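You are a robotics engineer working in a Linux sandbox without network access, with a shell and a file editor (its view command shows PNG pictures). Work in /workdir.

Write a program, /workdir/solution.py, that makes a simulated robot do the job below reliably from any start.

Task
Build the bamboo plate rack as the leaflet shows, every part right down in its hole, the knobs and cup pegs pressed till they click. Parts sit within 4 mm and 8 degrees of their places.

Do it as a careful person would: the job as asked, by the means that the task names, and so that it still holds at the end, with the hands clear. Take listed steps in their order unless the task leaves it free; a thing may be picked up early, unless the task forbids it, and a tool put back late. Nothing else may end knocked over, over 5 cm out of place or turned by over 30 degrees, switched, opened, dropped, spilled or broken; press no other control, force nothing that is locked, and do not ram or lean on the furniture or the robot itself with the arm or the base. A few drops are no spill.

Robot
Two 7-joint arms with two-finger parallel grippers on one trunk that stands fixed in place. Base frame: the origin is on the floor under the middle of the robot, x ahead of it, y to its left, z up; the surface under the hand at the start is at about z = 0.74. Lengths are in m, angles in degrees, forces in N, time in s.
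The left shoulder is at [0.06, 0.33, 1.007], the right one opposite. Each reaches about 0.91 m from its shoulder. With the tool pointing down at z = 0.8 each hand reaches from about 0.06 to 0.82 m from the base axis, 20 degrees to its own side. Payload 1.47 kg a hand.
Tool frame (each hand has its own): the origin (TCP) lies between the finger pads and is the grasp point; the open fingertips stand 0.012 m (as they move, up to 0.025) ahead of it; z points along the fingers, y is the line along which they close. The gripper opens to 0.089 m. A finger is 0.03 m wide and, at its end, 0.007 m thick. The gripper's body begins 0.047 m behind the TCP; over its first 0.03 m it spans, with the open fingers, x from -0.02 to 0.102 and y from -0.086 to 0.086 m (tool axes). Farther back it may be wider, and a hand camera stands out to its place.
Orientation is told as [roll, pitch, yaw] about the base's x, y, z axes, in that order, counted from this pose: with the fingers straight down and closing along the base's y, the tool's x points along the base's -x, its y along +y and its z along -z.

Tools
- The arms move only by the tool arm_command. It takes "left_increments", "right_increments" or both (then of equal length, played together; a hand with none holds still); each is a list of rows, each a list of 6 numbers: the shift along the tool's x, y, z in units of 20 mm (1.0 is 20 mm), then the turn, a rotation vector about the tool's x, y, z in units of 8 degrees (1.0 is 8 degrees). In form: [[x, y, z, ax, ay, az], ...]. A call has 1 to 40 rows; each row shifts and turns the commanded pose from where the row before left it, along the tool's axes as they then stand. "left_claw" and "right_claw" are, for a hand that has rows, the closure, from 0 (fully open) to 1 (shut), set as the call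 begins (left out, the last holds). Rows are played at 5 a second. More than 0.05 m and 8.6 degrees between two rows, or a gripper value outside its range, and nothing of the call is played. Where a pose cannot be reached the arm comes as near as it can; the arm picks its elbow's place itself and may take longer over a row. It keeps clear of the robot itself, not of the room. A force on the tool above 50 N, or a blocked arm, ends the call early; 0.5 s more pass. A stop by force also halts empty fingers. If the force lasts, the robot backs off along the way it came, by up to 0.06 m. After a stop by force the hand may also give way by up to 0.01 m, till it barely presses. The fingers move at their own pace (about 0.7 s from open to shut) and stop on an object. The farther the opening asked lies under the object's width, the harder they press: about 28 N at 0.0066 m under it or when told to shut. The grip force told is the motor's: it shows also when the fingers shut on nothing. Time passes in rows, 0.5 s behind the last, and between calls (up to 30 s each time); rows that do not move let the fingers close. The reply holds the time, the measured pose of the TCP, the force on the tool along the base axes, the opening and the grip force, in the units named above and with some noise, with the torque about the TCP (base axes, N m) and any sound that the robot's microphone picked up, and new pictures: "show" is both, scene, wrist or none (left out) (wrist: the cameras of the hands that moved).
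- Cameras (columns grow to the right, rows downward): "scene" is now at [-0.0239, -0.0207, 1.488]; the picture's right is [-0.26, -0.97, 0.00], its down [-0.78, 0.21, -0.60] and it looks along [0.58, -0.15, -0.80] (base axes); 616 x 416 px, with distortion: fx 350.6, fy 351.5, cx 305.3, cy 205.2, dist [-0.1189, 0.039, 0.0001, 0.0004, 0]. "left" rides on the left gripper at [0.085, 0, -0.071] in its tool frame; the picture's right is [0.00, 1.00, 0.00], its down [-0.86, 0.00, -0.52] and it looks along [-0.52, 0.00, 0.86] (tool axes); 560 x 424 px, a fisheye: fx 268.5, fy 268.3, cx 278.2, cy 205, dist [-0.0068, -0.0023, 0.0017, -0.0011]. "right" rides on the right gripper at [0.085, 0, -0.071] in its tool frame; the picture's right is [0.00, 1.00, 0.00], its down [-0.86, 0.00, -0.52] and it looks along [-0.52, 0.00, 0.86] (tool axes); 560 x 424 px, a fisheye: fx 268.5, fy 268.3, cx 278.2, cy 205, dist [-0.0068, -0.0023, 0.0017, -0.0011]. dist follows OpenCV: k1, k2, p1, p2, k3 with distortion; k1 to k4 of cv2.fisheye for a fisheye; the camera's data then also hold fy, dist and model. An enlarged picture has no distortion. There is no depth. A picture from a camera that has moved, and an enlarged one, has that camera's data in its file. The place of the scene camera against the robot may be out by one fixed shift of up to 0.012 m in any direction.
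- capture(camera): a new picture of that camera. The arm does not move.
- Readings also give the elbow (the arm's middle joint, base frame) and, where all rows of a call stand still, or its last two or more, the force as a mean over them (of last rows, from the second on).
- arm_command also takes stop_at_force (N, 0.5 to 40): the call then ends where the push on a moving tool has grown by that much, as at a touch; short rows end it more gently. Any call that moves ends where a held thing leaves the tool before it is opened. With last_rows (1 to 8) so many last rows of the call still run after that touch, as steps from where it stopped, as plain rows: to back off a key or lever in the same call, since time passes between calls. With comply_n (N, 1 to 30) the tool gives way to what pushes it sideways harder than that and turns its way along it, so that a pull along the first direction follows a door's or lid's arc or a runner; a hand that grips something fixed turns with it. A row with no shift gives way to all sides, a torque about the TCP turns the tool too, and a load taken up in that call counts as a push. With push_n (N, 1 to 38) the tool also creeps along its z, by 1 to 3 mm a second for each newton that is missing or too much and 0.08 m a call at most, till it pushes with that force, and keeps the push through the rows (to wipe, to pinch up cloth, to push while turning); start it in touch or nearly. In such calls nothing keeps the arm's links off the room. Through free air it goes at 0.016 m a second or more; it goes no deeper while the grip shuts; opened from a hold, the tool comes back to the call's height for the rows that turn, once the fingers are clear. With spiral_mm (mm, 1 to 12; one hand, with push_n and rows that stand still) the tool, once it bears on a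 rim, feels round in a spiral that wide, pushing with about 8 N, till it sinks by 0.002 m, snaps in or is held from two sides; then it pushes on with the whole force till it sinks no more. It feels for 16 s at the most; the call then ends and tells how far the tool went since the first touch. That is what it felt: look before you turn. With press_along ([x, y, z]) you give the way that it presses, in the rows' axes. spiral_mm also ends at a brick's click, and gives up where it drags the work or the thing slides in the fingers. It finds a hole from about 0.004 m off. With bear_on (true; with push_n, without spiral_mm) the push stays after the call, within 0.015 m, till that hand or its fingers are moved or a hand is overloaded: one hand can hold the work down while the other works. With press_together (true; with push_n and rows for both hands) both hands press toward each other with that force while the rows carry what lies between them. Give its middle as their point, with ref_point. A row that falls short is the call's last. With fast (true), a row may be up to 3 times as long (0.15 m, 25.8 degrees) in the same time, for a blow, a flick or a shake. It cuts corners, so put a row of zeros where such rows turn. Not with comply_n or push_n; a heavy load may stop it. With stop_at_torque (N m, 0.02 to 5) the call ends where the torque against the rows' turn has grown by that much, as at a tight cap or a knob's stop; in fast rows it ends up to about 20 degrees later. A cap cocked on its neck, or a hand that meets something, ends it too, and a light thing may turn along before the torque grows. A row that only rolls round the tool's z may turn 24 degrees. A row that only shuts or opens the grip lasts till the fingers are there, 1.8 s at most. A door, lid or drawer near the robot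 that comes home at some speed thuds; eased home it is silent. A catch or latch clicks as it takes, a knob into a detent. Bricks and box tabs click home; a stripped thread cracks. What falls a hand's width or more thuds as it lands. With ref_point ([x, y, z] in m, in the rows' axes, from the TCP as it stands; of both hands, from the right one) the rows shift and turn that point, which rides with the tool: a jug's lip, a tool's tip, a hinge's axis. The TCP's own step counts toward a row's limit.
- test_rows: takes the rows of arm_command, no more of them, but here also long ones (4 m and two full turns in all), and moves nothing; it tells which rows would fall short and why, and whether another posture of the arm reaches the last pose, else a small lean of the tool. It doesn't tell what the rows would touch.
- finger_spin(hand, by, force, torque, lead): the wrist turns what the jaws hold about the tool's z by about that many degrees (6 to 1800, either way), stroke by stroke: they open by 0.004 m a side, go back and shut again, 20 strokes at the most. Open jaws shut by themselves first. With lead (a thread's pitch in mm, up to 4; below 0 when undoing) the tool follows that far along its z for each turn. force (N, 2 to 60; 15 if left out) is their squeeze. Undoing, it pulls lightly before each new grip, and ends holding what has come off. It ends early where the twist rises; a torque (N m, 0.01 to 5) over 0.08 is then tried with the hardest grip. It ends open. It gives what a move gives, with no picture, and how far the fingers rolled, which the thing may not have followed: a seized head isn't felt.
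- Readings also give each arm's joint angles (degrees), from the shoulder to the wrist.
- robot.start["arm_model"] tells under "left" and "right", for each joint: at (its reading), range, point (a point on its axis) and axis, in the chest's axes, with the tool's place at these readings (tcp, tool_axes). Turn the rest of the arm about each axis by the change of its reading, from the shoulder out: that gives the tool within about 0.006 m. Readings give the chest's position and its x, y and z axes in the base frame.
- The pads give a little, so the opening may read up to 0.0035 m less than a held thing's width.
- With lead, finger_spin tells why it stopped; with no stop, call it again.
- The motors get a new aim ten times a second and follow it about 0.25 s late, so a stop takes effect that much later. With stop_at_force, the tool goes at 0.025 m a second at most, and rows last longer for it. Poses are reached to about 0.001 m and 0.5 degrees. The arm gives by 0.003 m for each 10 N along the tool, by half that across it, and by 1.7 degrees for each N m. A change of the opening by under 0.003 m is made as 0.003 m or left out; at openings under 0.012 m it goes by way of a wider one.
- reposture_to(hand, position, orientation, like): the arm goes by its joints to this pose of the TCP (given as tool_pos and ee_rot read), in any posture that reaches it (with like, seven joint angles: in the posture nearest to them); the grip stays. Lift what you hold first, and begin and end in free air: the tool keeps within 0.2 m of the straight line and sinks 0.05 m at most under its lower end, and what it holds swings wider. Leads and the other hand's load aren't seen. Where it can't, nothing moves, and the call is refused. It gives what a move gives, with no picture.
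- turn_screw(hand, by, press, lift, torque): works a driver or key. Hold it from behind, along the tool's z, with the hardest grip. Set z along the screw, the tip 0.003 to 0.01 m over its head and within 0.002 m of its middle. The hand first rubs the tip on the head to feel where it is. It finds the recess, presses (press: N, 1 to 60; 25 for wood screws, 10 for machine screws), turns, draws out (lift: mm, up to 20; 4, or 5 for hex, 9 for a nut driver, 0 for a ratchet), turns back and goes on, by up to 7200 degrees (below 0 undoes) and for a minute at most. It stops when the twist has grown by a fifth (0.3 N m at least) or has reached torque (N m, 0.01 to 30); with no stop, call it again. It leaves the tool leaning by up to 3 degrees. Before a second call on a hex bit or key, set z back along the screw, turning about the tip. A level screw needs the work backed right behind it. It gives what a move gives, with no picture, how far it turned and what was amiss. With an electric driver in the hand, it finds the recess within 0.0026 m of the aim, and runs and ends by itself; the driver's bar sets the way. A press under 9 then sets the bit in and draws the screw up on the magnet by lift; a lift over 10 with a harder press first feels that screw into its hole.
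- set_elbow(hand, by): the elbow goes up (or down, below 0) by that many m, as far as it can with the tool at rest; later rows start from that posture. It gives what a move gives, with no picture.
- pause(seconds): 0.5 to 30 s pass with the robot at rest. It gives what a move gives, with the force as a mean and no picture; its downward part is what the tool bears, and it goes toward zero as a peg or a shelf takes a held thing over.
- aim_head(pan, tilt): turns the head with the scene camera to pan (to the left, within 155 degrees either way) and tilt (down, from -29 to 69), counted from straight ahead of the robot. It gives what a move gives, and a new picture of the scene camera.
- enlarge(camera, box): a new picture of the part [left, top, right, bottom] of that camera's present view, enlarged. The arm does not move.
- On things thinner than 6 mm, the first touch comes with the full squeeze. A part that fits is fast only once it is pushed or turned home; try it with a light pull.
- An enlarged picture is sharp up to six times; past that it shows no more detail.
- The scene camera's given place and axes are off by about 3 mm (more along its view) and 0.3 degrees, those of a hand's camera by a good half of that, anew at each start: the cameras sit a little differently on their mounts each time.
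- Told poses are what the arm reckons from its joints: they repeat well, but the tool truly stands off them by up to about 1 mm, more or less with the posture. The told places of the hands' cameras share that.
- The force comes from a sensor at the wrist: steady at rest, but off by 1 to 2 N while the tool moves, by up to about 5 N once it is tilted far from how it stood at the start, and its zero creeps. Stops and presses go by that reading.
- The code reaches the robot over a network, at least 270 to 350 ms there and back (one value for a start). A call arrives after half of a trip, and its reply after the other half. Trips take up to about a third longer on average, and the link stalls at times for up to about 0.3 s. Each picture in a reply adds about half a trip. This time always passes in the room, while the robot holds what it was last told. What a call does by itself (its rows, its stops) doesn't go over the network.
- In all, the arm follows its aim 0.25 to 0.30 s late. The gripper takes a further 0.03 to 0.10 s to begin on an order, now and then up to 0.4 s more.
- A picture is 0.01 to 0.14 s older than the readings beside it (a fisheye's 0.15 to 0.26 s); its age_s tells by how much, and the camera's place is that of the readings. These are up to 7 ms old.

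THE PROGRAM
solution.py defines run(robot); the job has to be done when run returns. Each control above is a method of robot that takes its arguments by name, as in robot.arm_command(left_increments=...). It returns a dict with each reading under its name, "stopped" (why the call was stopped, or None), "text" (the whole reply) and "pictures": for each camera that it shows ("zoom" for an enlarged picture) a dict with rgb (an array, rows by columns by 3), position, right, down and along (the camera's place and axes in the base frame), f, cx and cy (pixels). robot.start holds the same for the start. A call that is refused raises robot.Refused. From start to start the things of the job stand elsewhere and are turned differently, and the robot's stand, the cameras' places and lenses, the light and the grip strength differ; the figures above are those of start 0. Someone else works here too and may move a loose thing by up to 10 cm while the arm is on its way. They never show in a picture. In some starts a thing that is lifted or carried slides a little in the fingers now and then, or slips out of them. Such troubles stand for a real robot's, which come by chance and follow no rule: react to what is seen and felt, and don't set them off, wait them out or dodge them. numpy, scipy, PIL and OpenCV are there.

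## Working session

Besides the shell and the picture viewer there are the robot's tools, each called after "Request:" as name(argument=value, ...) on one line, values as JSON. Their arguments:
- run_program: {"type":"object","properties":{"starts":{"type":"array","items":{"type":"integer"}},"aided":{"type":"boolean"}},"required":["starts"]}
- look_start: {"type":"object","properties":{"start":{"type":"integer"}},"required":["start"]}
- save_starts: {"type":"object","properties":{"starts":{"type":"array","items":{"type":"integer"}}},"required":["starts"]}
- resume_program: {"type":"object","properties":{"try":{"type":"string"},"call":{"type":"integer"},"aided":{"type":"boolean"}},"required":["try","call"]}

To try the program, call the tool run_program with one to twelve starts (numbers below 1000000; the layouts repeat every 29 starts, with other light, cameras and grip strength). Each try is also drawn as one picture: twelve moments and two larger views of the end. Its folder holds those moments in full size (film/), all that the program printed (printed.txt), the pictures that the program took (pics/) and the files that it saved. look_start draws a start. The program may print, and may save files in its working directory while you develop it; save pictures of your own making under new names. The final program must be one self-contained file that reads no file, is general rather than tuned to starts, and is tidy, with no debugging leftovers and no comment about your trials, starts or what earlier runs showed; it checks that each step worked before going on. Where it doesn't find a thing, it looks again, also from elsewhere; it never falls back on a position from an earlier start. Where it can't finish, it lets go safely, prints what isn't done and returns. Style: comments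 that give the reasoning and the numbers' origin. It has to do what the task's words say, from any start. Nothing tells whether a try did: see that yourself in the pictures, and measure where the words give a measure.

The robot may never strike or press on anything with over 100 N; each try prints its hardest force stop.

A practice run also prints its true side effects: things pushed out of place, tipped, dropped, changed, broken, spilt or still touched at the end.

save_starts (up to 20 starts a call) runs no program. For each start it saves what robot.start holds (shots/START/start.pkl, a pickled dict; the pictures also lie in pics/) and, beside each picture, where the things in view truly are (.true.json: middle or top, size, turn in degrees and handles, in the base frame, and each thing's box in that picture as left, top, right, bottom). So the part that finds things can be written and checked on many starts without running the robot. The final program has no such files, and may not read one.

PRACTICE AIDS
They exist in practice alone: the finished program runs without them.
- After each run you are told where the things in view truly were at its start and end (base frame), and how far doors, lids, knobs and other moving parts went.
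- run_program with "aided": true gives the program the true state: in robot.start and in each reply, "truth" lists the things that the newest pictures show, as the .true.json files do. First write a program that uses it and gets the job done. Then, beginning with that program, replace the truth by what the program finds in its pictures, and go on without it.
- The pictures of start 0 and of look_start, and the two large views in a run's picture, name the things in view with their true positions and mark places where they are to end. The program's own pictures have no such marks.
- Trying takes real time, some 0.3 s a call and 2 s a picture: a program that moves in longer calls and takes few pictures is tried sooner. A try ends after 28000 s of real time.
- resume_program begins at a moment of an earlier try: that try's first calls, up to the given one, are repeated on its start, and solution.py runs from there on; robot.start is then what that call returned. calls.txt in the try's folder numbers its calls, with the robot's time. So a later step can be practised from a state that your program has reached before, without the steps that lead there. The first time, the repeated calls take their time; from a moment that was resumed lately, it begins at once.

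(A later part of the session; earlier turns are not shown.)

View /workdir/v/a.png

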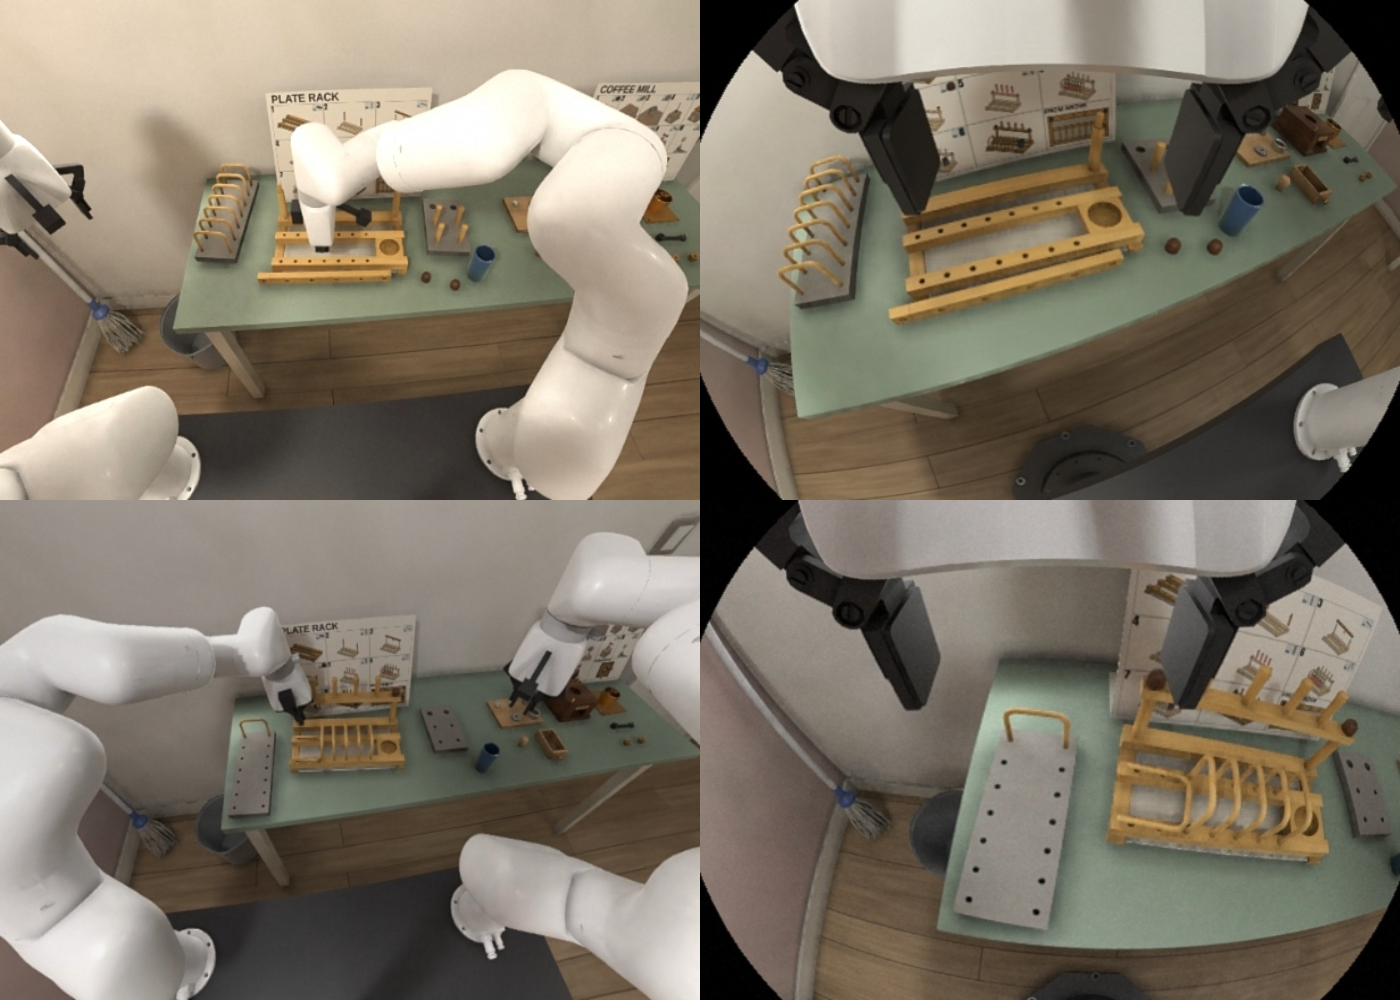

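```bash
cd /workdir; ls; wc -l src/*; cat src/a_geometry.py
```

```text
build.py
dev
fits.sh
last.sh
mont.py
pics
runs
shots
solution.py
src
src_old1
src_old2
src_old3
start0
tr.sh
v
  231 src/a_geometry.py
  340 src/b_vision.py
  285 src/c_hand.py
  601 src/d_job.py
 1457 total
"""Builds the bamboo plate rack: posts, cup rail, knobs, cup pegs, plate hoops and spoon pot.

The hands' cameras first find every thing roughly by its colour and shape. For each part the
program then picks the hand and the grip that clear the other things best, measures the part
in an enlarged picture and takes it. Over the seat it measures the part in the fingers and the
holes below in the same pictures, so that the camera's own errors cancel, and feels the part in.
A part counts as done when touch, a picture and, for knobs and pegs, the click all say so.
"""

import copy
from collections import namedtuple

import cv2
import numpy as np
from scipy.optimize import least_squares
from scipy.spatial.transform import Rotation

MM = 0.001
DEG = np.pi / 180
TABLE = 0.74                 # height of the bench, from the task's description


# ----------------------------------------------------------------------------
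# Poses are 4 x 4 matrices in the base frame.
# ----------------------------------------------------------------------------

def pose(x=0.0, y=0.0, z=0.0, yaw=0.0, pitch=0.0, roll=0.0):
    T = np.eye(4)
    T[:3, :3] = Rotation.from_euler("xyz", [roll, pitch, yaw]).as_matrix()
    T[:3, 3] = x, y, z
    return T


def twist(d):
    """The pose made of a shift d[:3] and a rotation vector d[3:]."""
    T = np.eye(4)
    T[:3, :3] = Rotation.from_rotvec(d[3:]).as_matrix()
    T[:3, 3] = d[:3]
    return T


def untwist(T):
    return np.r_[T[:3, 3], Rotation.from_matrix(T[:3, :3]).as_rotvec()]


def inv(T):
    return np.linalg.inv(T)


def apply(T, points):
    return np.asarray(points) @ T[:3, :3].T + T[:3, 3]


def moved(T, x=0.0, y=0.0, z=0.0):
    """T shifted along the base axes."""
    return pose(x, y, z) @ T


def yaw_of(T):
    return np.arctan2(T[1, 0], T[0, 0])


def lean_of(T):
    """Angle between the pose's z axis and the vertical."""
    return np.arccos(np.clip(T[2, 2], -1, 1))


def unit(v):
    return v / np.maximum(np.linalg.norm(v, axis=-1, keepdims=True), 1e-12)


def span(a, b, step):
    """Points from a to b, both included, at most `step` apart."""
    a, b = np.asarray(a, float), np.asarray(b, float)
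    return np.linspace(a, b, int(np.ceil(np.linalg.norm(b - a) / step - 1e-9)) + 1)


def ring(x, y, z, radius, count):
    a = np.arange(count) * 2 * np.pi / count
    return np.c_[x + radius * np.cos(a), y + radius * np.sin(a), np.full(count, z)]


def chain(a, b, radius):
    """Balls (x, y, z, radius) that fill a rod from a to b."""
    centres = span(a, b, max(radius, 5 * MM))
    return np.c_[centres, np.full(len(centres), radius)]


def placed_balls(T, balls):
    return np.c_[apply(T, balls[:, :3]), balls[:, 3]]


def extent(T, balls, margin):
    """Points that enclose the balls at pose T."""
    return np.vstack([apply(T, balls[:, :3]) + way * (balls[:, 3:] + margin) for way in np.r_[np.eye(3), -np.eye(3)]])


# ----------------------------------------------------------------------------
# Shapes. Each gives `balls`, which stand for it in collision checks, and
# `outline(eye)`: points of the edges seen from `eye`, with their outward
# normals and their tangents. All sizes were measured in enlarged pictures.
# ----------------------------------------------------------------------------

class Turned:
    """A solid of revolution about z, from its profile [(z, radius), ...] in mm."""

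    def __init__(self, profile, look):
        self.look = look
        self.z, self.r = np.array(profile, float).T * MM
        self.height = self.z[-1]
        corners = np.c_[np.r_[0, self.r, 0], np.r_[self.z[0], self.z, self.z[-1]]]
        steps = np.diff(corners, axis=0)
        slopes = np.arctan2(-steps[:, 0], steps[:, 1])     # elevation of each face's normal
        samples = []
        for i, slope in enumerate(slopes):
            samples += [(*p, slope) for p in span(corners[i], corners[i + 1], MM)]
            if i + 1 < len(slopes) and slopes[i + 1] > slope:   # a convex corner has a fan of normals
                samples += [(*corners[i + 1], s) for s in span(slope, slopes[i + 1], 0.25 * DEG)]
        self.samples = np.array(samples)
        z = span(self.r[1], self.height - self.r[-2], 5 * MM)
        self.balls = np.c_[0 * z, 0 * z, z, np.interp(z, self.z, self.r) + 0.5 * MM]

    def outline(self, eye):
        # The surface is seen edge-on where its normal is square to the line of sight.
        r, z, slope = self.samples.T
        reach, bearing = np.hypot(eye[0], eye[1]) + 1e-9, np.arctan2(eye[1], eye[0])
        cosine = (r + np.tan(slope) * (z - eye[2])) / reach
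        seen = np.abs(cosine) < 1
        a = bearing + np.r_[np.arccos(cosine[seen]), -np.arccos(cosine[seen])]
        r, z, slope = np.tile(self.samples[seen].T, 2)
        points = np.c_[r * np.cos(a), r * np.sin(a), z]
        normals = np.c_[np.cos(slope) * np.cos(a), np.cos(slope) * np.sin(a), np.sin(slope)]
        sight = unit(eye - points)
        probe = points[:, None] + sight[:, None] * np.linspace(-0.06, 0.06, 60)[:, None]
        solid = np.interp(probe[..., 2], self.z, self.r, left=-1, right=-1)
        free = (np.hypot(probe[..., 0], probe[..., 1]) > solid - 0.2 * MM).all(axis=1)
        return points[free], normals[free], np.cross(normals, sight)[free]


class Hoop:
    """A U of 8 mm rod in the x-z plane, feet at z = 0, legs 80 mm apart."""

    look = "wood"
    radius, half, bar, bend = 4 * MM, 40 * MM, 89 * MM, 18 * MM
    height = bar + radius

    def __init__(self):
        a = span(0, 90 * DEG, 4 * DEG)
        side = np.vstack([
            span([self.half, 0, 5 * MM], [self.half, 0, self.bar - self.bend], MM)[:-1],
            np.c_[self.half - self.bend * (1 - np.cos(a)), 0 * a, self.bar - self.bend * (1 - np.sin(a))],
            span([self.half - self.bend, 0, self.bar], [0, 0, self.bar], MM)[1:-1]])
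        self.axis = np.vstack([side, side[::-1] * [-1, 1, 1]])
        self.along = unit(np.gradient(self.axis, axis=0))
        self.balls = np.c_[self.axis[::5], np.full(len(self.axis[::5]), self.radius + 0.5 * MM)]
        self.foot = Turned([(0, 3), (1, 4), (12, 4)], "wood")

    def outline(self, eye):
        toward = eye - self.axis
        toward -= self.along * (toward * self.along).sum(axis=1, keepdims=True)
        sine = np.minimum(self.radius / np.linalg.norm(toward, axis=1, keepdims=True), 1)
        sideways = np.cross(self.along, unit(toward)) * np.sqrt(1 - sine ** 2)
        normals = [sine * unit(toward) + s * sideways for s in (1, -1)]
        points = [self.axis + self.radius * n for n in normals]
        for x in (self.half, -self.half):
            p, n, _ = self.foot.outline(eye - [x, 0, 0])
            points.append(p[p[:, 2] < 5 * MM] + [x, 0, 0])
            normals.append(n[p[:, 2] < 5 * MM])
        points, normals = np.vstack(points), np.vstack(normals)
        sight = unit(eye - points)
        gap = np.linalg.norm(np.cross(self.axis[None, ::2] - points[:, None], sight[:, None]), axis=2)
        free = gap.min(axis=1) > self.radius - 0.3 * MM
        return points[free], normals[free], np.cross(normals, sight)[free]


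class Holes:
    """The rims of round holes [(x, y, z, radius), ...] in level faces."""

    look = "hole"

    def __init__(self, holes):
        self.points = np.vstack([ring(*h, int(h[3] * 8000)) for h in holes])
        self.normals = np.vstack([ring(0, 0, 0, 1, int(h[3] * 8000)) for h in holes])

    def outline(self, eye):
        return self.points, self.normals, np.cross(self.normals, [0, 0, 1])


POST = Turned([(0, 8), (1, 9), (109.7, 9), (110, 8.7), (110.01, 5), (132.5, 5), (134, 3.7)], "wood")
POST_SHOULDER = 110 * MM     # the rail rests here
PEG = Turned([(0, 4), (1, 5), (11, 5), (11.01, 7), (61, 7), (67, 8.5), (73, 7.5), (76, 0.3)], "wood")
KNOB = Turned([(0, 11.7), (0.3, 12), (12, 12), (12.01, 11.4), (17, 10.9), (20.5, 7.5), (22, 0.3)], "knob")
POT = Turned([(0, 24), (1, 25), (84, 25), (85, 24.5)], "pot")
HOOP = Hoop()

# The frame's origin is the middle of its top face; x points to its back bar, y to the left.
FRAME_TOP = TABLE + 36 * MM
POST_SEATS = [(72 * MM, y * MM) for y in (150, -150)]
HOOP_SEATS = [(-30 * MM, (146 - 36 * k) * MM) for k in range(7)]
POT_SEAT = (-30 * MM, -128 * MM)
FRAME_BALLS = np.vstack(
    [chain([x * MM, -0.16, -14 * MM], [x * MM, 0.16, -14 * MM], 15 * MM) for x in (-72, 10, 72)]
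    + [chain([-0.078, y * MM, -14 * MM], [0.078, y * MM, -14 * MM], 15 * MM) for y in (-155, -128, 155)])


class Rail:
    """The cup rail, 330 x 26 x 16 mm, along y, with its underside at z = 0."""

    height = 16 * MM
    post_holes = [(0, y * MM, 16 * MM, 5.7 * MM) for y in (150, -150)]
    peg_holes = [(0, y * MM, 16 * MM, 5.5 * MM) for y in (93, 31, -31, -93)]
    balls = np.vstack([chain([x * MM, -0.158, 8 * MM], [x * MM, 0.158, 8 * MM], 8.5 * MM) for x in (-5, 5)])


RAIL = Rail()

# The two grey stands that the parts come in; origins in the middle, on the bench.
HOOP_SPOTS = [pose(40 * MM * k, 0, 4 * MM, yaw=90 * DEG) for k in range(-3, 4)]
POST_SPOTS = [pose(60 * MM, y * MM, 6 * MM) for y in (30, -30)]
PEG_SPOTS = [pose(x * MM, y * MM, 9 * MM) for x in (-60, 0) for y in (30, -30)]
STAND_TOP = 20 * MM
PEG_STAND_BALLS = np.vstack([chain([-0.08, y, 0.012], [0.08, y, 0.012], 0.013) for y in span(-0.04, 0.04, 0.02)])
HOOP_STAND_BALLS = np.vstack([chain([-0.13, y, 0.008], [0.13, y, 0.008], 0.013) for y in span(-0.045, 0.045, 0.02)])

# The leaflet stands on the bench, 0.41 m wide and 0.32 m high, and leans back; origin: the middle
# of its foot. Its balls begin 3 mm before it and end 10 mm beside it, as it is found less exactly.
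LEAFLET_LEAN = 14 * DEG
LEAFLET_BALLS = placed_balls(pose(pitch=LEAFLET_LEAN), np.array(
    [[0.017, y, z, 0.02] for y in span(-0.195, 0.195, 0.02) for z in span(0.02, 0.31, 0.02)]))
# Its base plate is 0.11 m deep, and the wall may begin right behind that.
WALL_BALLS = np.array([[0.11 + 0.1, y, z, 0.1] for y in span(-0.7, 0.6, 0.06) for z in span(0.03, 0.63, 0.06)])
```

```bash
cd /workdir; cat src/b_vision.py
```

```text
# ----------------------------------------------------------------------------
# Seeing
# ----------------------------------------------------------------------------

class View:
    """One picture and the pose of its camera (axes: right, down, along)."""

    def __init__(self, picture, correction=None):
        self.picture = picture
        self.told = np.eye(4)
        self.told[:3] = np.array([picture[k] for k in ("right", "down", "along", "position")]).T
        self.camera = self.told if correction is None else self.told @ correction
        self.rgb = np.asarray(picture["rgb"], np.float32)
        self.cache = {}
        self.hidden = None                # if set: hidden(eye, points) tells which can't be seen

    def as_from(self, other, hidden):
        """This picture as if taken from the other's place: right for what the hand holds."""
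        view = copy.copy(self)
        view.told, view.camera, view.hidden = other.told, other.camera, hidden
        return view

    def project(self, points, camera=None):
        """Pixel (column, row) of points in the base frame."""
        return to_pixels(self.picture, apply(inv(self.camera if camera is None else camera), points))

    def inside(self, pixels, border=3):
        rows, columns = self.rgb.shape[:2]
        return ((pixels > border) & (pixels < [columns - 1 - border, rows - 1 - border])).all(axis=-1)

    def shows(self, pixels):
        """Whether the room is seen there: in a hand's camera the gripper fills the picture's
        lower part, and the corners beyond 63 degrees are black."""
        if self.picture.get("model") != "fisheye":
            return self.inside(pixels, 0)
        u, v = pixels[..., 0] - self.picture["cx"], pixels[..., 1] - self.picture["cy"]
        fingers = (v > 35) & (np.abs(u) > 85) & (np.abs(u) < 100 + v)
        return self.inside(pixels, 0) & (np.hypot(u, v) < 285) & (v < 160) & ~fingers

    def pixel_size(self, point):
        """What one pixel spans at that point, in m."""
        return abs(apply(inv(self.camera), point)[2]) / self.picture["f"]

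    def smooth(self, sigma):
        sigma = round(sigma * 2) / 2
        if sigma not in self.cache:
            self.cache[sigma] = cv2.GaussianBlur(self.rgb, (0, 0), sigma)
        return self.cache[sigma]

    def colours(self):
        """Maps from 0 to 1 of how much each pixel looks like each material.

        Light and colour cast vary, so colours are judged against the green bench.
        """
        if "colours" not in self.cache:
            red, green, blue = np.log(self.smooth(0.5) + 8).transpose(2, 0, 1)
            greenness = np.where(green > np.log(45), 2 * green - red - blue - 2 * np.abs(red - blue), -9)
            bench = greenness >= np.percentile(greenness, 92)
            warm = red - blue - np.median((red - blue)[bench])
            bright = green - np.median(green[bench])
            reddish = red - green - np.median((red - green)[bench])

            def ramp(value, low, high):
                return np.clip((value - low) / (high - low), 0, 1).astype(np.float32)

            self.cache["colours"] = {
                "wood": ramp(warm, 0.15, 0.55) * ramp(bright, -1.0, -0.6),
                "knob": ramp(reddish, 0.2, 0.45) * ramp(bright, -0.35, -0.7),
                "pot": ramp(warm, -0.15, -0.45),
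                "paper": ramp(reddish, 0.08, 0.18) * ramp(warm, 0.55, 0.35) * ramp(bright, -0.6, -0.3),
                "clutter": np.maximum(ramp(reddish, 0.08, 0.2), ramp(warm, -0.15, -0.3))}
        return self.cache["colours"]


def to_pixels(lens, p):
    """OpenCV's pinhole, radial or fisheye projection of points in the camera's axes."""
    if lens.get("model") == "fisheye":
        off = np.hypot(p[..., 0], p[..., 1])
        angle = np.arctan2(off, p[..., 2])
        bent = angle * np.polyval([*lens["dist"][::-1], 1], angle ** 2)
        flat = p[..., :2] * (bent / np.maximum(off, 1e-9))[..., None]
    else:
        flat = p[..., :2] / np.maximum(p[..., 2:], 1e-3)
        if "dist" in lens:
            r2 = np.minimum((flat ** 2).sum(axis=-1, keepdims=True), 3)
            flat = flat * (1 + lens["dist"][0] * r2 + lens["dist"][1] * r2 ** 2)
    return flat * [lens["f"], lens.get("fy", lens["f"])] + [lens["cx"], lens["cy"]]


def sample(image, pixels):
    """The image at an array of pixels of shape (rows, columns, 2); 0 outside."""
    return cv2.remap(image, pixels.astype(np.float32), None, cv2.INTER_LINEAR)


def search(views, groups, region, yaws, taken=()):
    """Coarse search for a level pose at which each of the groups (colour, points, weight)
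    shows its colour, or doesn't if its weight is below 0.

    The points' z is their true height. Places within 20 mm of the poses `taken` are left out.
    Returns (score, pose); a score of 1 is a perfect match.
    """
    cell = 2 * MM
    points = np.vstack([g for _, g, _ in groups])
    weights = np.concatenate([np.full(len(g), w / len(g), np.float32) for _, g, w in groups])
    keys = [(colour, round(z / (2 * cell)) * 2 * cell) for colour, g, _ in groups for z in g[:, 2]]
    pad = int(np.hypot(points[:, 0], points[:, 1]).max() / cell) + 2
    (x0, x1), (y0, y1) = region
    nx, ny = int((x1 - x0) / cell) + 1, int((y1 - y0) / cell) + 1
    X, Y = np.meshgrid(x0 + cell * np.arange(-pad, nx + pad), y0 + cell * np.arange(-pad, ny + pad), indexing="ij")
    layers = {}                           # the pictures laid onto each level, averaged
    for colour, z in set(keys):
        pixels = [v.project(np.stack([X, Y, np.full_like(X, z)], axis=-1)) for v in views]
        seen = [v.shows(p) for v, p in zip(views, pixels)]
        total = sum(sample(v.colours()[colour], p) * s for v, p, s in zip(views, pixels, seen))
        layers[colour, z] = (total / np.maximum(sum(seen), 1)).astype(np.float32)
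    best, best_yaw = np.full((nx, ny), -9, np.float32), np.zeros((nx, ny))
    for yaw in yaws:
        cells = np.round(apply(pose(yaw=yaw), points)[:, :2] / cell).astype(int) + pad
        score = np.zeros((nx, ny), np.float32)
        for (i, j), key, weight in zip(cells, keys, weights):
            score += weight * layers[key][i:i + nx, j:j + ny]
        best_yaw[score > best] = yaw
        best = np.maximum(best, score)
    best = cv2.GaussianBlur(best, (0, 0), 0.7)
    for T in taken:
        best[np.hypot(X - T[0, 3], Y - T[1, 3])[pad:-pad, pad:-pad] < 20 * MM] = -9
    i, j = np.unravel_index(best.argmax(), best.shape)
    return float(best[i, j]), pose(x0 + i * cell, y0 + j * cell, TABLE, best_yaw[i, j])


def edge_strength(look, outer, inner, level):
    """How strongly the step from colour `inner` to `outer`, as a share of the colour `level`
    round there, speaks for the thing's edge."""
    step = (outer - inner) / (level + 25)
    light, cool = (step[..., 0] + step[..., 1]) / 2, step[..., 2] - step[..., 0]
    if look == "hole":                    # the face round a hole is lighter than its wall
        return np.maximum(light, 0)
    if look == "knob":                    # knobs are darker and redder than all but the fingers
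        return np.maximum(step[..., 1], 0) + 0.5 * np.maximum(cool, 0)
    if look == "pot":
        return np.maximum(-cool, 0) + 0.5 * np.abs(light)
    return np.maximum(cool, 0) + 0.5 * np.abs(light)


def edge_score(look, image, pixels, step):
    """Edge strength from 0 to 1. It levels off, so that a faint edge all round (wood before
    wood, about 0.08) beats a strong one on a short stretch."""
    outer, inner = sample(image, pixels + step), sample(image, pixels - step)
    strength = edge_strength(look, outer, inner, (outer + inner) / 2)
    return strength / (strength + 0.08)


class Fit:
    """Fits a shape's outline to the edges in some views.

    The pose may change from `guess` along and about the axes of the pose `axes`, by about
    `sigma` (three shifts, three turns). `scan` {index: half range} names those of the six
    that are first tried out in a grid.
    Results: `pose`; `support`, the share of the outline that has an edge under it; `matches`,
    the edge points for the camera calibration.
    """

    def __init__(self, views, shape, guess, sigma, scan=None, axes=None):
        self.views, self.shape, self.guess = views, shape, guess
        self.axes = pose(*guess[:3, 3]) if axes is None else axes
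        self.sigma = np.maximum(np.array(sigma, float), 1e-6)
        self.change = np.zeros(6)
        self.support, self.swell, self.matches = 0.0, 0.0, []
        if scan:
            self.scan(scan)
        for reach in (1.6 * MM, 1.0 * MM, 0.6 * MM, 0.6 * MM):
            self.refine(reach)
        self.pose = self.posed(self.change)

    def posed(self, change):
        return self.axes @ twist(change) @ inv(self.axes) @ self.guess

    def outline(self, view):
        """The outline as it now lies in a view: points, pixels, normals in the picture, and
        how far the pixels move for a change of each of the six."""
        T, eye = self.posed(self.change), view.camera[:3, 3]
        points, normals, tangents = self.shape.outline(apply(inv(T), eye))
        pixels = view.project(apply(T, points))
        keep = view.inside(pixels, 6)
        if view.hidden is not None:
            keep &= ~view.hidden(eye, apply(T, points))
        _, first = np.unique(np.round(pixels[keep] / 3), axis=0, return_index=True)
        points, normals, tangents, pixels = (a[keep][first] for a in (points, normals, tangents, pixels))
        along = unit(view.project(apply(T, points + 1e-4 * tangents)) - pixels)
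        across = along[:, ::-1] * [1, -1]
        outward = view.project(apply(T, points + 1e-4 * normals)) - pixels
        across *= np.sign((across * outward).sum(axis=1, keepdims=True))
        motion = np.stack([view.project(apply(self.posed(self.change + d), points)) - pixels
                           for d in 1e-4 * np.eye(6)], axis=-1) / 1e-4
        return points, pixels, across, motion

    def scan(self, ranges):
        outlines = [(v, self.outline(v)) for v in self.views]
        outlines = [(v, o) for v, o in outlines if len(o[0])]
        if not outlines:
            return
        # Steps that move the outline by about 0.8 mm, over a picture blurred to match.
        blur = max(1.0, 0.5 * MM / outlines[0][0].pixel_size(self.guess[:3, 3]))
        motion = np.vstack([o[3] for _, o in outlines])
        pace = np.sqrt((motion ** 2).sum(axis=1).mean(axis=0)) + 1e-9
        counts = {k: min(int(np.ceil(r * pace[k] / (1.6 * blur))), 20) for k, r in ranges.items()}
        grid = np.meshgrid(*[np.linspace(-ranges[k], ranges[k], 2 * counts[k] + 1) if k in ranges else [0.0]
                             for k in range(6)])
        trials = np.stack([g.ravel() for g in grid], axis=1)
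        score = np.zeros(len(trials))
        for view, (_, pixels, across, motion) in outlines:
            some = slice(None, None, max(1, len(pixels) // 150))
            for k in range(0, len(trials), 4000):
                at = pixels[some] + np.einsum("pij,tj->tpi", motion[some], trials[k:k + 4000])
                edges = edge_score(self.shape.look, view.smooth(blur), at, blur * across[some])
                score[k:k + 4000] += (edges * view.inside(at, 2 * blur)).mean(axis=1)
        self.change = trials[score.argmax()]

    def contrast(self, view):
        """From 0 to 1, how sharp the picture's edges are right under the fitted outline."""
        _, pixels, across, _ = self.outline(view)
        if not len(pixels):
            return 0.0
        size = view.pixel_size(self.pose[:3, 3])
        blur, at = max(1.0, 0.2 * MM / size), (pixels + across * self.swell / size)[None]
        return edge_score(self.shape.look, view.smooth(blur), at, blur * across).mean()

    def refine(self, reach):
        rows, offsets, weights, edges = [], [], [], []
        for view in self.views:
            points, pixels, across, motion = self.outline(view)
            if not len(points):
                continue
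            size = view.pixel_size(apply(self.posed(self.change), points.mean(axis=0)))
            width = max(reach / size, 2.0)
            steps = np.arange(-np.ceil(width) - 1.5, np.ceil(width) + 1.6, 0.5)
            colours = sample(view.smooth(1.0), pixels[:, None] + steps[:, None] * across[:, None])
            strength = edge_strength(self.shape.look, colours[:, 4:], colours[:, :-4], colours.mean(axis=1)[:, None])
            steps = steps[2:-2]
            # Of the peaks along each normal take the best, preferring near ones.
            peak = (strength[:, 1:-1] >= strength[:, :-2]) & (strength[:, 1:-1] > strength[:, 2:])
            merit = peak * strength[:, 1:-1] / (strength[:, 1:-1] + 0.1) * np.exp(-0.5 * (steps[1:-1] / width) ** 2)
            k, n = merit.argmax(axis=1) + 1, np.arange(len(points))
            a, b, c = strength[n, k - 1], strength[n, k], strength[n, k + 1]
            offset = steps[k] + 0.25 * (a - c) / np.minimum(a - 2 * b + c, -1e-9)
            found = (merit.max(axis=1) > 0) & (b > 0.03)
            offset *= found
            # An edge is good to about 0.1 mm (round parts have facets), or a third of a pixel.
            # A seventh unknown swells the whole outline, for blur and for errors in the sizes.
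            noise = max(0.1 * MM / size, 0.3)
            rows.append(np.c_[np.einsum("pi,pij->pj", across, motion), np.full(len(points), 1 / size)] / noise)
            offsets.append(offset / noise)
            weights.append(found * b / (b + 0.1))
            edges.append((view, points, pixels + offset[:, None] * across, across))
        if not rows:
            return
        rows, offsets, weights = np.vstack(rows), np.concatenate(offsets), np.concatenate(weights)
        stiffness, step = np.r_[self.sigma, 0.2 * MM] ** -2, np.zeros(7)
        for width in np.array([1.4, 1.0, 0.7, 0.5, 0.35]) * reach / (0.1 * MM):
            # Neighbouring points err alike, so four of them count as one.
            w = weights / 4 / (1 + ((offsets - rows @ step) / width) ** 2) ** 2
            normal = rows.T @ (rows * w[:, None]) + np.diag(stiffness)
            step = np.linalg.solve(normal, rows.T @ (w * offsets) - np.r_[self.change, 0] * stiffness)
        self.change, self.swell = self.change + step[:6], step[6]
        close = (weights > 0) & (np.abs(offsets - rows @ step) < 3)
        self.support = float(close.mean())
        parts = np.split(close, np.cumsum([len(e[1]) for e in edges])[:-1])
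        self.matches = [(e[0], *(a[good] for a in e[1:])) for e, good in zip(edges, parts)]


def frame_holes(posts=(0, 1), hoops=range(7)):
    """The frame's holes for those posts and hoops."""
    holes = [(*POST_SEATS[k], 0, 9.5 * MM) for k in posts]
    return holes + [(HOOP_SEATS[k][0] + s * HOOP.half, HOOP_SEATS[k][1], 0, 4.5 * MM) for k in hoops for s in (-1, 1)]


def find_frame(views, region):
    """Its three bars are wood; the gaps between them, its holes and its surroundings are not."""
    def line(x, y0, y1):
        return span([x * MM, y0 * MM, FRAME_TOP], [x * MM, y1 * MM, FRAME_TOP], 18 * MM)

    bars = np.vstack([line(x, -160, 164) for x in (-78, -62, 2, 18, 62, 82)])
    gaps = np.vstack([line(x, -75, 125) for x in (-48, -20, 29, 40)])
    ends = np.array([[x * MM, y * MM, FRAME_TOP] for x in (-70, 10, 72) for y in (-182, 182)])
    holes = np.array(frame_holes())[:, :3] + [0, 0, FRAME_TOP]
    groups = [("wood", bars, 1)] + [("wood", g, -1 / 3) for g in (gaps, ends, holes)]
    score, T = search(views, groups, region, span(-45 * DEG, 45 * DEG, 1.5 * DEG))
    return score, moved(T, z=FRAME_TOP - TABLE)


def find_rail(views, region):
    top = TABLE + RAIL.height
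    face = np.vstack([span([x * MM, -0.16, top], [x * MM, 0.16, top], 20 * MM) for x in (-9, 9)])
    flanks = np.vstack([span([x * MM, -0.16, top], [x * MM, 0.16, top], 20 * MM) for x in (-24, 24)])
    ends = np.array([[0, y, top] for y in (-0.177, 0.177)])
    holes = np.array(RAIL.post_holes + RAIL.peg_holes)[:, :3] + [0, 0, TABLE]
    groups = [("wood", face, 1)] + [("wood", g, -1 / 3) for g in (flanks, ends, holes)]
    return search(views, groups, region, span(-90 * DEG, 90 * DEG, 1.5 * DEG))


def find_stand(views, region, items):
    """Finds a stand by the parts [(shape, spot), ...] that are in it."""
    inside, outside = [], []
    for shape, spot in items:
        axis = apply(moved(spot, z=TABLE), shape.balls[::3, :3])
        axis = axis[axis[:, 2] > TABLE + STAND_TOP + 5 * MM]
        inside.append(axis)
        gap = shape.balls[:, 3].max() + 7 * MM
        outside += [axis[::2] + d for d in ([gap, 0, 0], [-gap, 0, 0], [0, gap, 0], [0, -gap, 0])]
    groups = [("wood", np.vstack(inside), 1), ("wood", np.vstack(outside), -1)]
    return search(views, groups, region, span(-40 * DEG, 40 * DEG, 2 * DEG))


def find_knob(views, region, taken):
    """A dark red spot of a knob's size with bare bench round it."""
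    z = TABLE + KNOB.height / 2
    inside = np.vstack([ring(0, 0, z, r * MM, n) for r, n in ((3, 4), (8, 10))])
    outside = ring(0, 0, z, 20 * MM, 16)
    groups = [("knob", inside, 1), ("knob", outside, -0.5), ("clutter", outside, -0.5)]
    return search(views, groups, region, [0], taken)


def find_pot(views, region):
    """Goes by the upper half: the glossy lower half mirrors the bench."""
    top = TABLE + POT.height
    inside = np.vstack([ring(0, 0, z, 21 * MM, 12) for z in (top, top - 25 * MM)])
    return search(views, [("pot", inside, 1), ("pot", ring(0, 0, top, 31 * MM, 24), -1)], region, [0])


def find_leaflet(views, region):
    """The sheet's lowest strip is white, with green bench before it and beside it."""
    def line(x, z, y0, y1):
        return span([x + z * np.tan(LEAFLET_LEAN), y0, TABLE + z], [x + z * np.tan(LEAFLET_LEAN), y1, TABLE + z], 0.02)

    sheet = np.vstack([line(0, z, -0.2, 0.2) for z in (5 * MM, 12 * MM)])
    ends = np.vstack([line(0, z, y, y + 0.015) for z in (10 * MM, 25 * MM) for y in (-0.23, 0.215)])
    groups = [("paper", sheet, 1), ("paper", line(-6 * MM, 0, -0.2, 0.2), -1), ("paper", ends, -0.5)]
    return search(views, groups, region, span(-6 * DEG, 6 * DEG, 1.5 * DEG))
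```

```bash
cd /workdir; cat src/c_hand.py
```

```text
# ----------------------------------------------------------------------------
# The hands
# ----------------------------------------------------------------------------

WIDE_OPEN = 88.7 * MM
STILL = [0.0] * 6


class Trouble(Exception):
    """A step went wrong; `thing`, if given, has to be looked for again."""

    def __init__(self, text, thing=None):
        super().__init__(text)
        self.thing = thing


def tool(x=0.0, y=0.0, z=0.0, yaw=0.0, tilt=0.0, roll=0.0):
    """A tool pose. With all angles 0 the fingers point down and the camera is on the
    robot's side of them; tilt points the fingers away from the camera."""
    return pose(x, y, z, yaw, -tilt, roll) @ np.diag([-1.0, 1, -1, 1])


def fingertip(opening):
    """How far the fingertips stand ahead of the TCP: they swing on links, from 12 mm when
    wide open to 24.5 mm when nearly shut."""
    return 24.5 * MM - 12.5 * MM * ((opening - 8 * MM) / (WIDE_OPEN - 8 * MM)) ** 2


def hand_boxes(opening):
    """The hand as boxes (low and high corner) in the tool frame, measured in side views."""
    half, tip = opening / 2 / MM, fingertip(opening) / MM
    finger = [((-16, half, tip - 14), (16, half + 8, tip)),
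              ((-16, half, tip - 44), (16, half + 14, tip - 14)),
              ((-14, half, -42), (14, half + 32, -18)),                 # knuckle
              ((-14, 0, -80), (14, min(half + 52, 90), -38))]           # links
    mirrored = [((a[0], -b[1], a[2]), (b[0], -a[1], b[2])) for a, b in finger]
    body = [((-24, -53, -65), (31, 53, -47)), ((-38, -53, -160), (38, 53, -65)),
            ((72, -15, -103), (112, 15, -66)),                          # camera
            ((-58, -15, -135), (90, 15, -85)),                          # its strut, and a block behind
            ((-60, -60, -300), (60, 60, -160))]                         # wrist
    return np.array(finger + mirrored + body) * MM


def box_gaps(boxes, points):
    """Distance of each point from the nearest box."""
    outside = np.maximum(np.maximum(boxes[:, 0] - points[:, None], points[:, None] - boxes[:, 1]), 0)
    return np.sqrt((outside ** 2).sum(axis=2).min(axis=1))


def clearance(T, opening, balls, load=None):
    """The least gap, up to 30 mm, between the balls and a hand at T with the balls `load` in it."""
    local = apply(inv(T), balls[:, :3])
    near = (np.abs(local - [0.025, 0, -0.135]) < balls[:, 3:] + [0.12, 0.12, 0.195]).all(axis=1)
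    gap = np.min(box_gaps(hand_boxes(opening), local[near]) - balls[near, 3], initial=30 * MM)
    if load is not None:
        bounds = np.array([[load[:, :3].min(axis=0), load[:, :3].max(axis=0)]])
        near = box_gaps(bounds, local) < balls[:, 3] + load[:, 3].max() + 30 * MM
        apart = np.linalg.norm(local[near, None] - load[:, :3], axis=2) - balls[near, 3:] - load[:, 3]
        gap = np.min(apart, initial=gap)
    return gap


def lowest(T, opening):
    """Height of the lowest corner of a hand at T."""
    return T[2, 3] + (hand_boxes(opening) * T[2, :3]).min(axis=1).sum(axis=1).min()


class Arm:
    """The arm's joints, from the model that the robot gives.

    Left to itself the arm lets its elbow wander with every long turn of the hand, till a joint
    meets its stop. So long ways go by the joints, between postures with the elbow straight up.
    """

    def __init__(self, model, chest):
        self.at, self.range = np.array(model["at"]) * DEG, np.array(model["range"]) * DEG
        self.points, self.axes = np.array(model["point"]) + chest, unit(np.array(model["axis"]))
        self.crosses = np.array([np.cross(np.eye(3), axis) for axis in self.axes])
        self.tool = np.eye(4)
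        self.tool[:3] = np.array([*model["tool_axes"], np.add(model["tcp"], chest)]).T
        self.shoulder = self.points[0]

    def forward(self, joints):
        """The tool's pose, and a point on each joint's axis and that axis."""
        T, points, axes = np.eye(4), [], []
        for point, axis, cross, angle in zip(self.points, self.axes, self.crosses, joints - self.at):
            points.append(apply(T, point))
            axes.append(T[:3, :3] @ axis)
            link = np.eye(4)
            link[:3, :3] += np.sin(angle) * cross + (1 - np.cos(angle)) * cross @ cross
            link[:3, 3] = point - link[:3, :3] @ point
            T = T @ link
        return T @ self.tool, np.array(points), np.array(axes)

    def posture(self, T, near=None):
        """Joint angles for the pose T, or None. The third joint, which swings the elbow aside,
        stays at 0 or as it is in `near`."""
        if near is None:
            near = np.array([0, 0, 0, 100, 0, 80, 0]) * DEG
            offset = T[:3, 3] - 0.25 * T[:3, 2] - self.shoulder
            near[0] = np.arctan2(offset[1], offset[0]) * self.axes[0, 2]
            start, _, axes = self.forward(near)
            near[6] = yaw_of(T @ inv(start)) * axes[6, 2]
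        joints, free = near.copy(), np.arange(7) != 2
        for _ in range(15):
            now, points, axes = self.forward(joints)
            error = np.r_[T[:3, 3] - now[:3, 3], untwist(T @ inv(now))[3:]]
            if np.abs(error).max() < 0.3 * MM:
                joints[6] = (joints[6] + np.pi) % (2 * np.pi) - np.pi
                return joints if self.slack(joints) > 0 and self.stretch(joints) < 0.644 else None
            jacobian = np.c_[np.cross(axes, now[:3, 3] - points), axes].T[:, free]
            step = np.linalg.solve(jacobian.T @ jacobian + 1e-5 * np.eye(6), jacobian.T @ error)
            joints[free] += step / max(np.abs(step).max() / 0.5, 1)
        return None

    def slack(self, joints):
        """The least angle that a joint has left to its stop."""
        return np.minimum(joints - self.range[:, 0], self.range[:, 1] - joints).min()

    def stretch(self, joints):
        """From shoulder to wrist; with the arm straight it is 0.65 m."""
        return np.linalg.norm(self.forward(joints)[1][5] - self.shoulder)

    def sweep(self, start, goal):
        """Tool poses, about 15 mm apart, as the joints go evenly from one posture to another."""
        count = int(np.abs((goal - start) * [0.7, 0.7, 0.4, 0.5, 0.3, 0.3, 0.11]).sum() / (20 * MM)) + 2
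        return [self.forward(joints)[0] for joints in np.linspace(start, goal, count)]


class Hand:
    """One arm with its gripper and camera.

    The robot takes steps from the pose it was last told, so that pose is tracked in `aim`.
    """

    def __init__(self, robot, side):
        self.robot, self.side, self.reply = robot, side, robot.start
        self.sign = 1 if side == "left" else -1
        self.arm = Arm(robot.start["arm_model"][side], robot.start["chest position"])
        self.aim = self.now
        self.lens = {k: v for k, v in robot.start["pictures"][side].items() if k != "rgb"}
        self.mount = inv(self.now) @ View(robot.start["pictures"][side]).told
        self.correction = np.eye(4)       # of the camera's told pose; see Job.calibrate
        self.claw = 0.0
        self.clicked = False              # whether a click was heard since this was last cleared
        self.load = None                  # the part that is held,
        self.held = None                  # its pose in the tool frame,
        self.source = None                # the pose that it was taken from,
        self.width = None                 # and its width between the pads

    @property
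    def now(self):
        roll, pitch, yaw = np.array(self.reply[self.side + "_ee_rot"]) * DEG
        return tool(*self.reply[self.side + "_tool_pos"], yaw, -pitch, roll)

    @property
    def joints(self):
        return np.array(self.reply[self.side + "_joint angles"]) * DEG

    @property
    def opening(self):
        return self.reply[self.side + "_width"]

    def holds(self):
        """The opening may read up to 3.5 mm under a held thing's width."""
        return -4.5 * MM < self.opening - self.width < 3.5 * MM

    def note(self, reply):
        self.reply = reply
        self.clicked |= "snap" in reply["text"]
        if self.load is not None and not self.holds():
            part, self.load, self.aim = self.load, None, self.now
            raise Trouble(f"the {part.name} has slipped out of the fingers", part)

    def rows(self, goals, step):
        """The robot's rows (units of 20 mm and 8 degrees) straight from `aim` through the goals."""
        poses = [self.aim]
        for goal in goals:
            start = poses[-1]
            way = untwist(inv(start) @ goal)
            count = max(np.linalg.norm(way[:3]) / step, np.linalg.norm(way[3:]) / (5 * DEG), 1e-3)
            poses += [start @ twist(share * way) for share in span(0, 1, 1 / count)[1:]]
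        return [(untwist(inv(a) @ b) / np.repeat([20 * MM, 8 * DEG], 3)).tolist() for a, b in zip(poses, poses[1:])]

    def play(self, rows, **options):
        options.update({self.side + "_increments": rows, self.side + "_claw": self.claw})
        self.note(self.robot.arm_command(**options))
        if "out of reach" in self.reply["text"]:
            self.aim = self.now
            raise Trouble(f"the {self.side} arm can't reach its goal")
        return self.reply["stopped"]

    def arrive(self, goal):
        """Checks the end of a move. The arm lands within about 1 mm, but after a hard press its
        aim may be up to 6 mm off the one that is tracked here."""
        miss = untwist(inv(goal) @ self.now)
        self.aim = goal
        if self.reply["stopped"] or np.linalg.norm(miss[:3]) > 12 * MM or np.linalg.norm(miss[3:]) > 4 * DEG:
            self.aim = self.now
            raise Trouble(f"the {self.side} hand fell short of its goal ({self.reply['stopped']})")

    def move(self, *goals, step=30 * MM, settle=0):
        """Straight through free air. Two rows to settle bring the arm to rest for a picture."""
        rows = self.rows(goals, step) + [STILL] * settle
        any(self.play(rows[k:k + 40]) for k in range(0, len(rows), 40))
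        self.arrive(goals[-1])

    def land(self, goal):
        """Straight to rest at goal, in free air, where the reading shows what the aim truly is."""
        self.move(goal, settle=2)
        if np.linalg.norm((self.now - goal)[:3, 3]) > 1.5 * MM:
            self.aim = self.now
            self.move(goal, settle=2)

    def swing(self, goal, joints):
        """To goal by the joints."""
        angles = Rotation.from_matrix((goal @ inv(tool()))[:3, :3]).as_euler("xyz", degrees=True)
        try:
            self.note(self.robot.reposture_to(hand=self.side, position=goal[:3, 3].tolist(),
                                              orientation=angles.tolist(), like=(joints / DEG).tolist()))
        except self.robot.Refused:        # then the same way by rows
            self.move(*self.arm.sweep(self.joints, joints)[1:-1], goal)
        self.arrive(goal)

    def feel(self, goal, force, step=2 * MM):
        """Straight toward goal till the push has grown by `force`; tells whether it did.

        The arm stops 0.25 s late and gives 0.3 mm a newton: at 2 mm a row that adds 8 N.
        """
        start, rows = self.aim, self.rows([goal], step)
        touched = any(self.play(rows[k:k + 40], stop_at_force=force) for k in range(0, len(rows), 40))
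        self.aim = goal
        if touched:                       # the aim then stays on the line, level with the tool
            along = unit(goal[:3, 3] - start[:3, 3])
            self.aim = moved(goal, *along * ((self.now[:3, 3] - goal[:3, 3]) @ along))
        return touched

    def spiral(self, width):
        """From a touch on a rim, feels round for the hole and sinks into it."""
        self.play([STILL] * 2, push_n=9, spiral_mm=width / MM, press_along=(-self.aim[2, :3]).tolist())
        self.aim = self.now
        if not self.reply["stopped"]:     # it still pushes; a stop by force makes it ease off
            self.feel(moved(self.aim, z=-20 * MM), 2)

    def press(self, line, force, done):
        """Pushes straight down from a touch till `done()` or till the push reaches `force`.

        The arm yields by 0.7 mm a newton, and a third as much outward, which would tip a post
        over. So it presses by small steps, and each brings the tool back over the pose `line`.
        """
        inward = unit(self.arm.shoulder[:2] - line[:2, 3])
        idle = self.reply[self.side + "_force"][2]
        for _ in range(20):
            if done() or self.reply[self.side + "_force"][2] - idle > force:
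                break
            drift = untwist(inv(moved(line, z=self.now[2, 3] - line[2, 3])) @ self.now)
            goal = moved(self.aim @ twist(-0.7 * drift), *inward * 0.8 * MM, -2.5 * MM)
            if self.play(self.rows([goal], 5 * MM) + [STILL] * 2):
                self.aim = self.now
                break
            self.aim = goal
        self.move(moved(line, z=self.now[2, 3] - line[2, 3]), step=5 * MM, settle=1)

    def set_opening(self, opening):
        """Takes effect with the next move."""
        self.claw = float(np.clip(1 - opening / WIDE_OPEN, 0, 1))

    def grip(self, opening):
        self.set_opening(opening)
        self.play([STILL] * 3)

    def look(self):
        return View(self.robot.capture(camera=self.side)["pictures"][self.side], self.correction)

    def zoom(self, points):
        """An enlarged picture that takes in the points, as far as the camera sees them."""
        pixels = to_pixels(self.lens, apply(inv(self.now @ self.mount @ self.correction), points))
        size = np.array([560, 424])
        low, high = np.clip(pixels.min(axis=0), 0, size), np.clip(pixels.max(axis=0), 0, size)
        half = int(np.clip((high - low).max() / 2 + 8, 45, 150))
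        u, v = np.clip((low + high) / 2, half, size - half).astype(int).tolist()
        reply = self.robot.enlarge(camera=self.side, box=[u - half, v - half, u + half, v + half])
        return View(reply["pictures"]["zoom"], self.correction)
```

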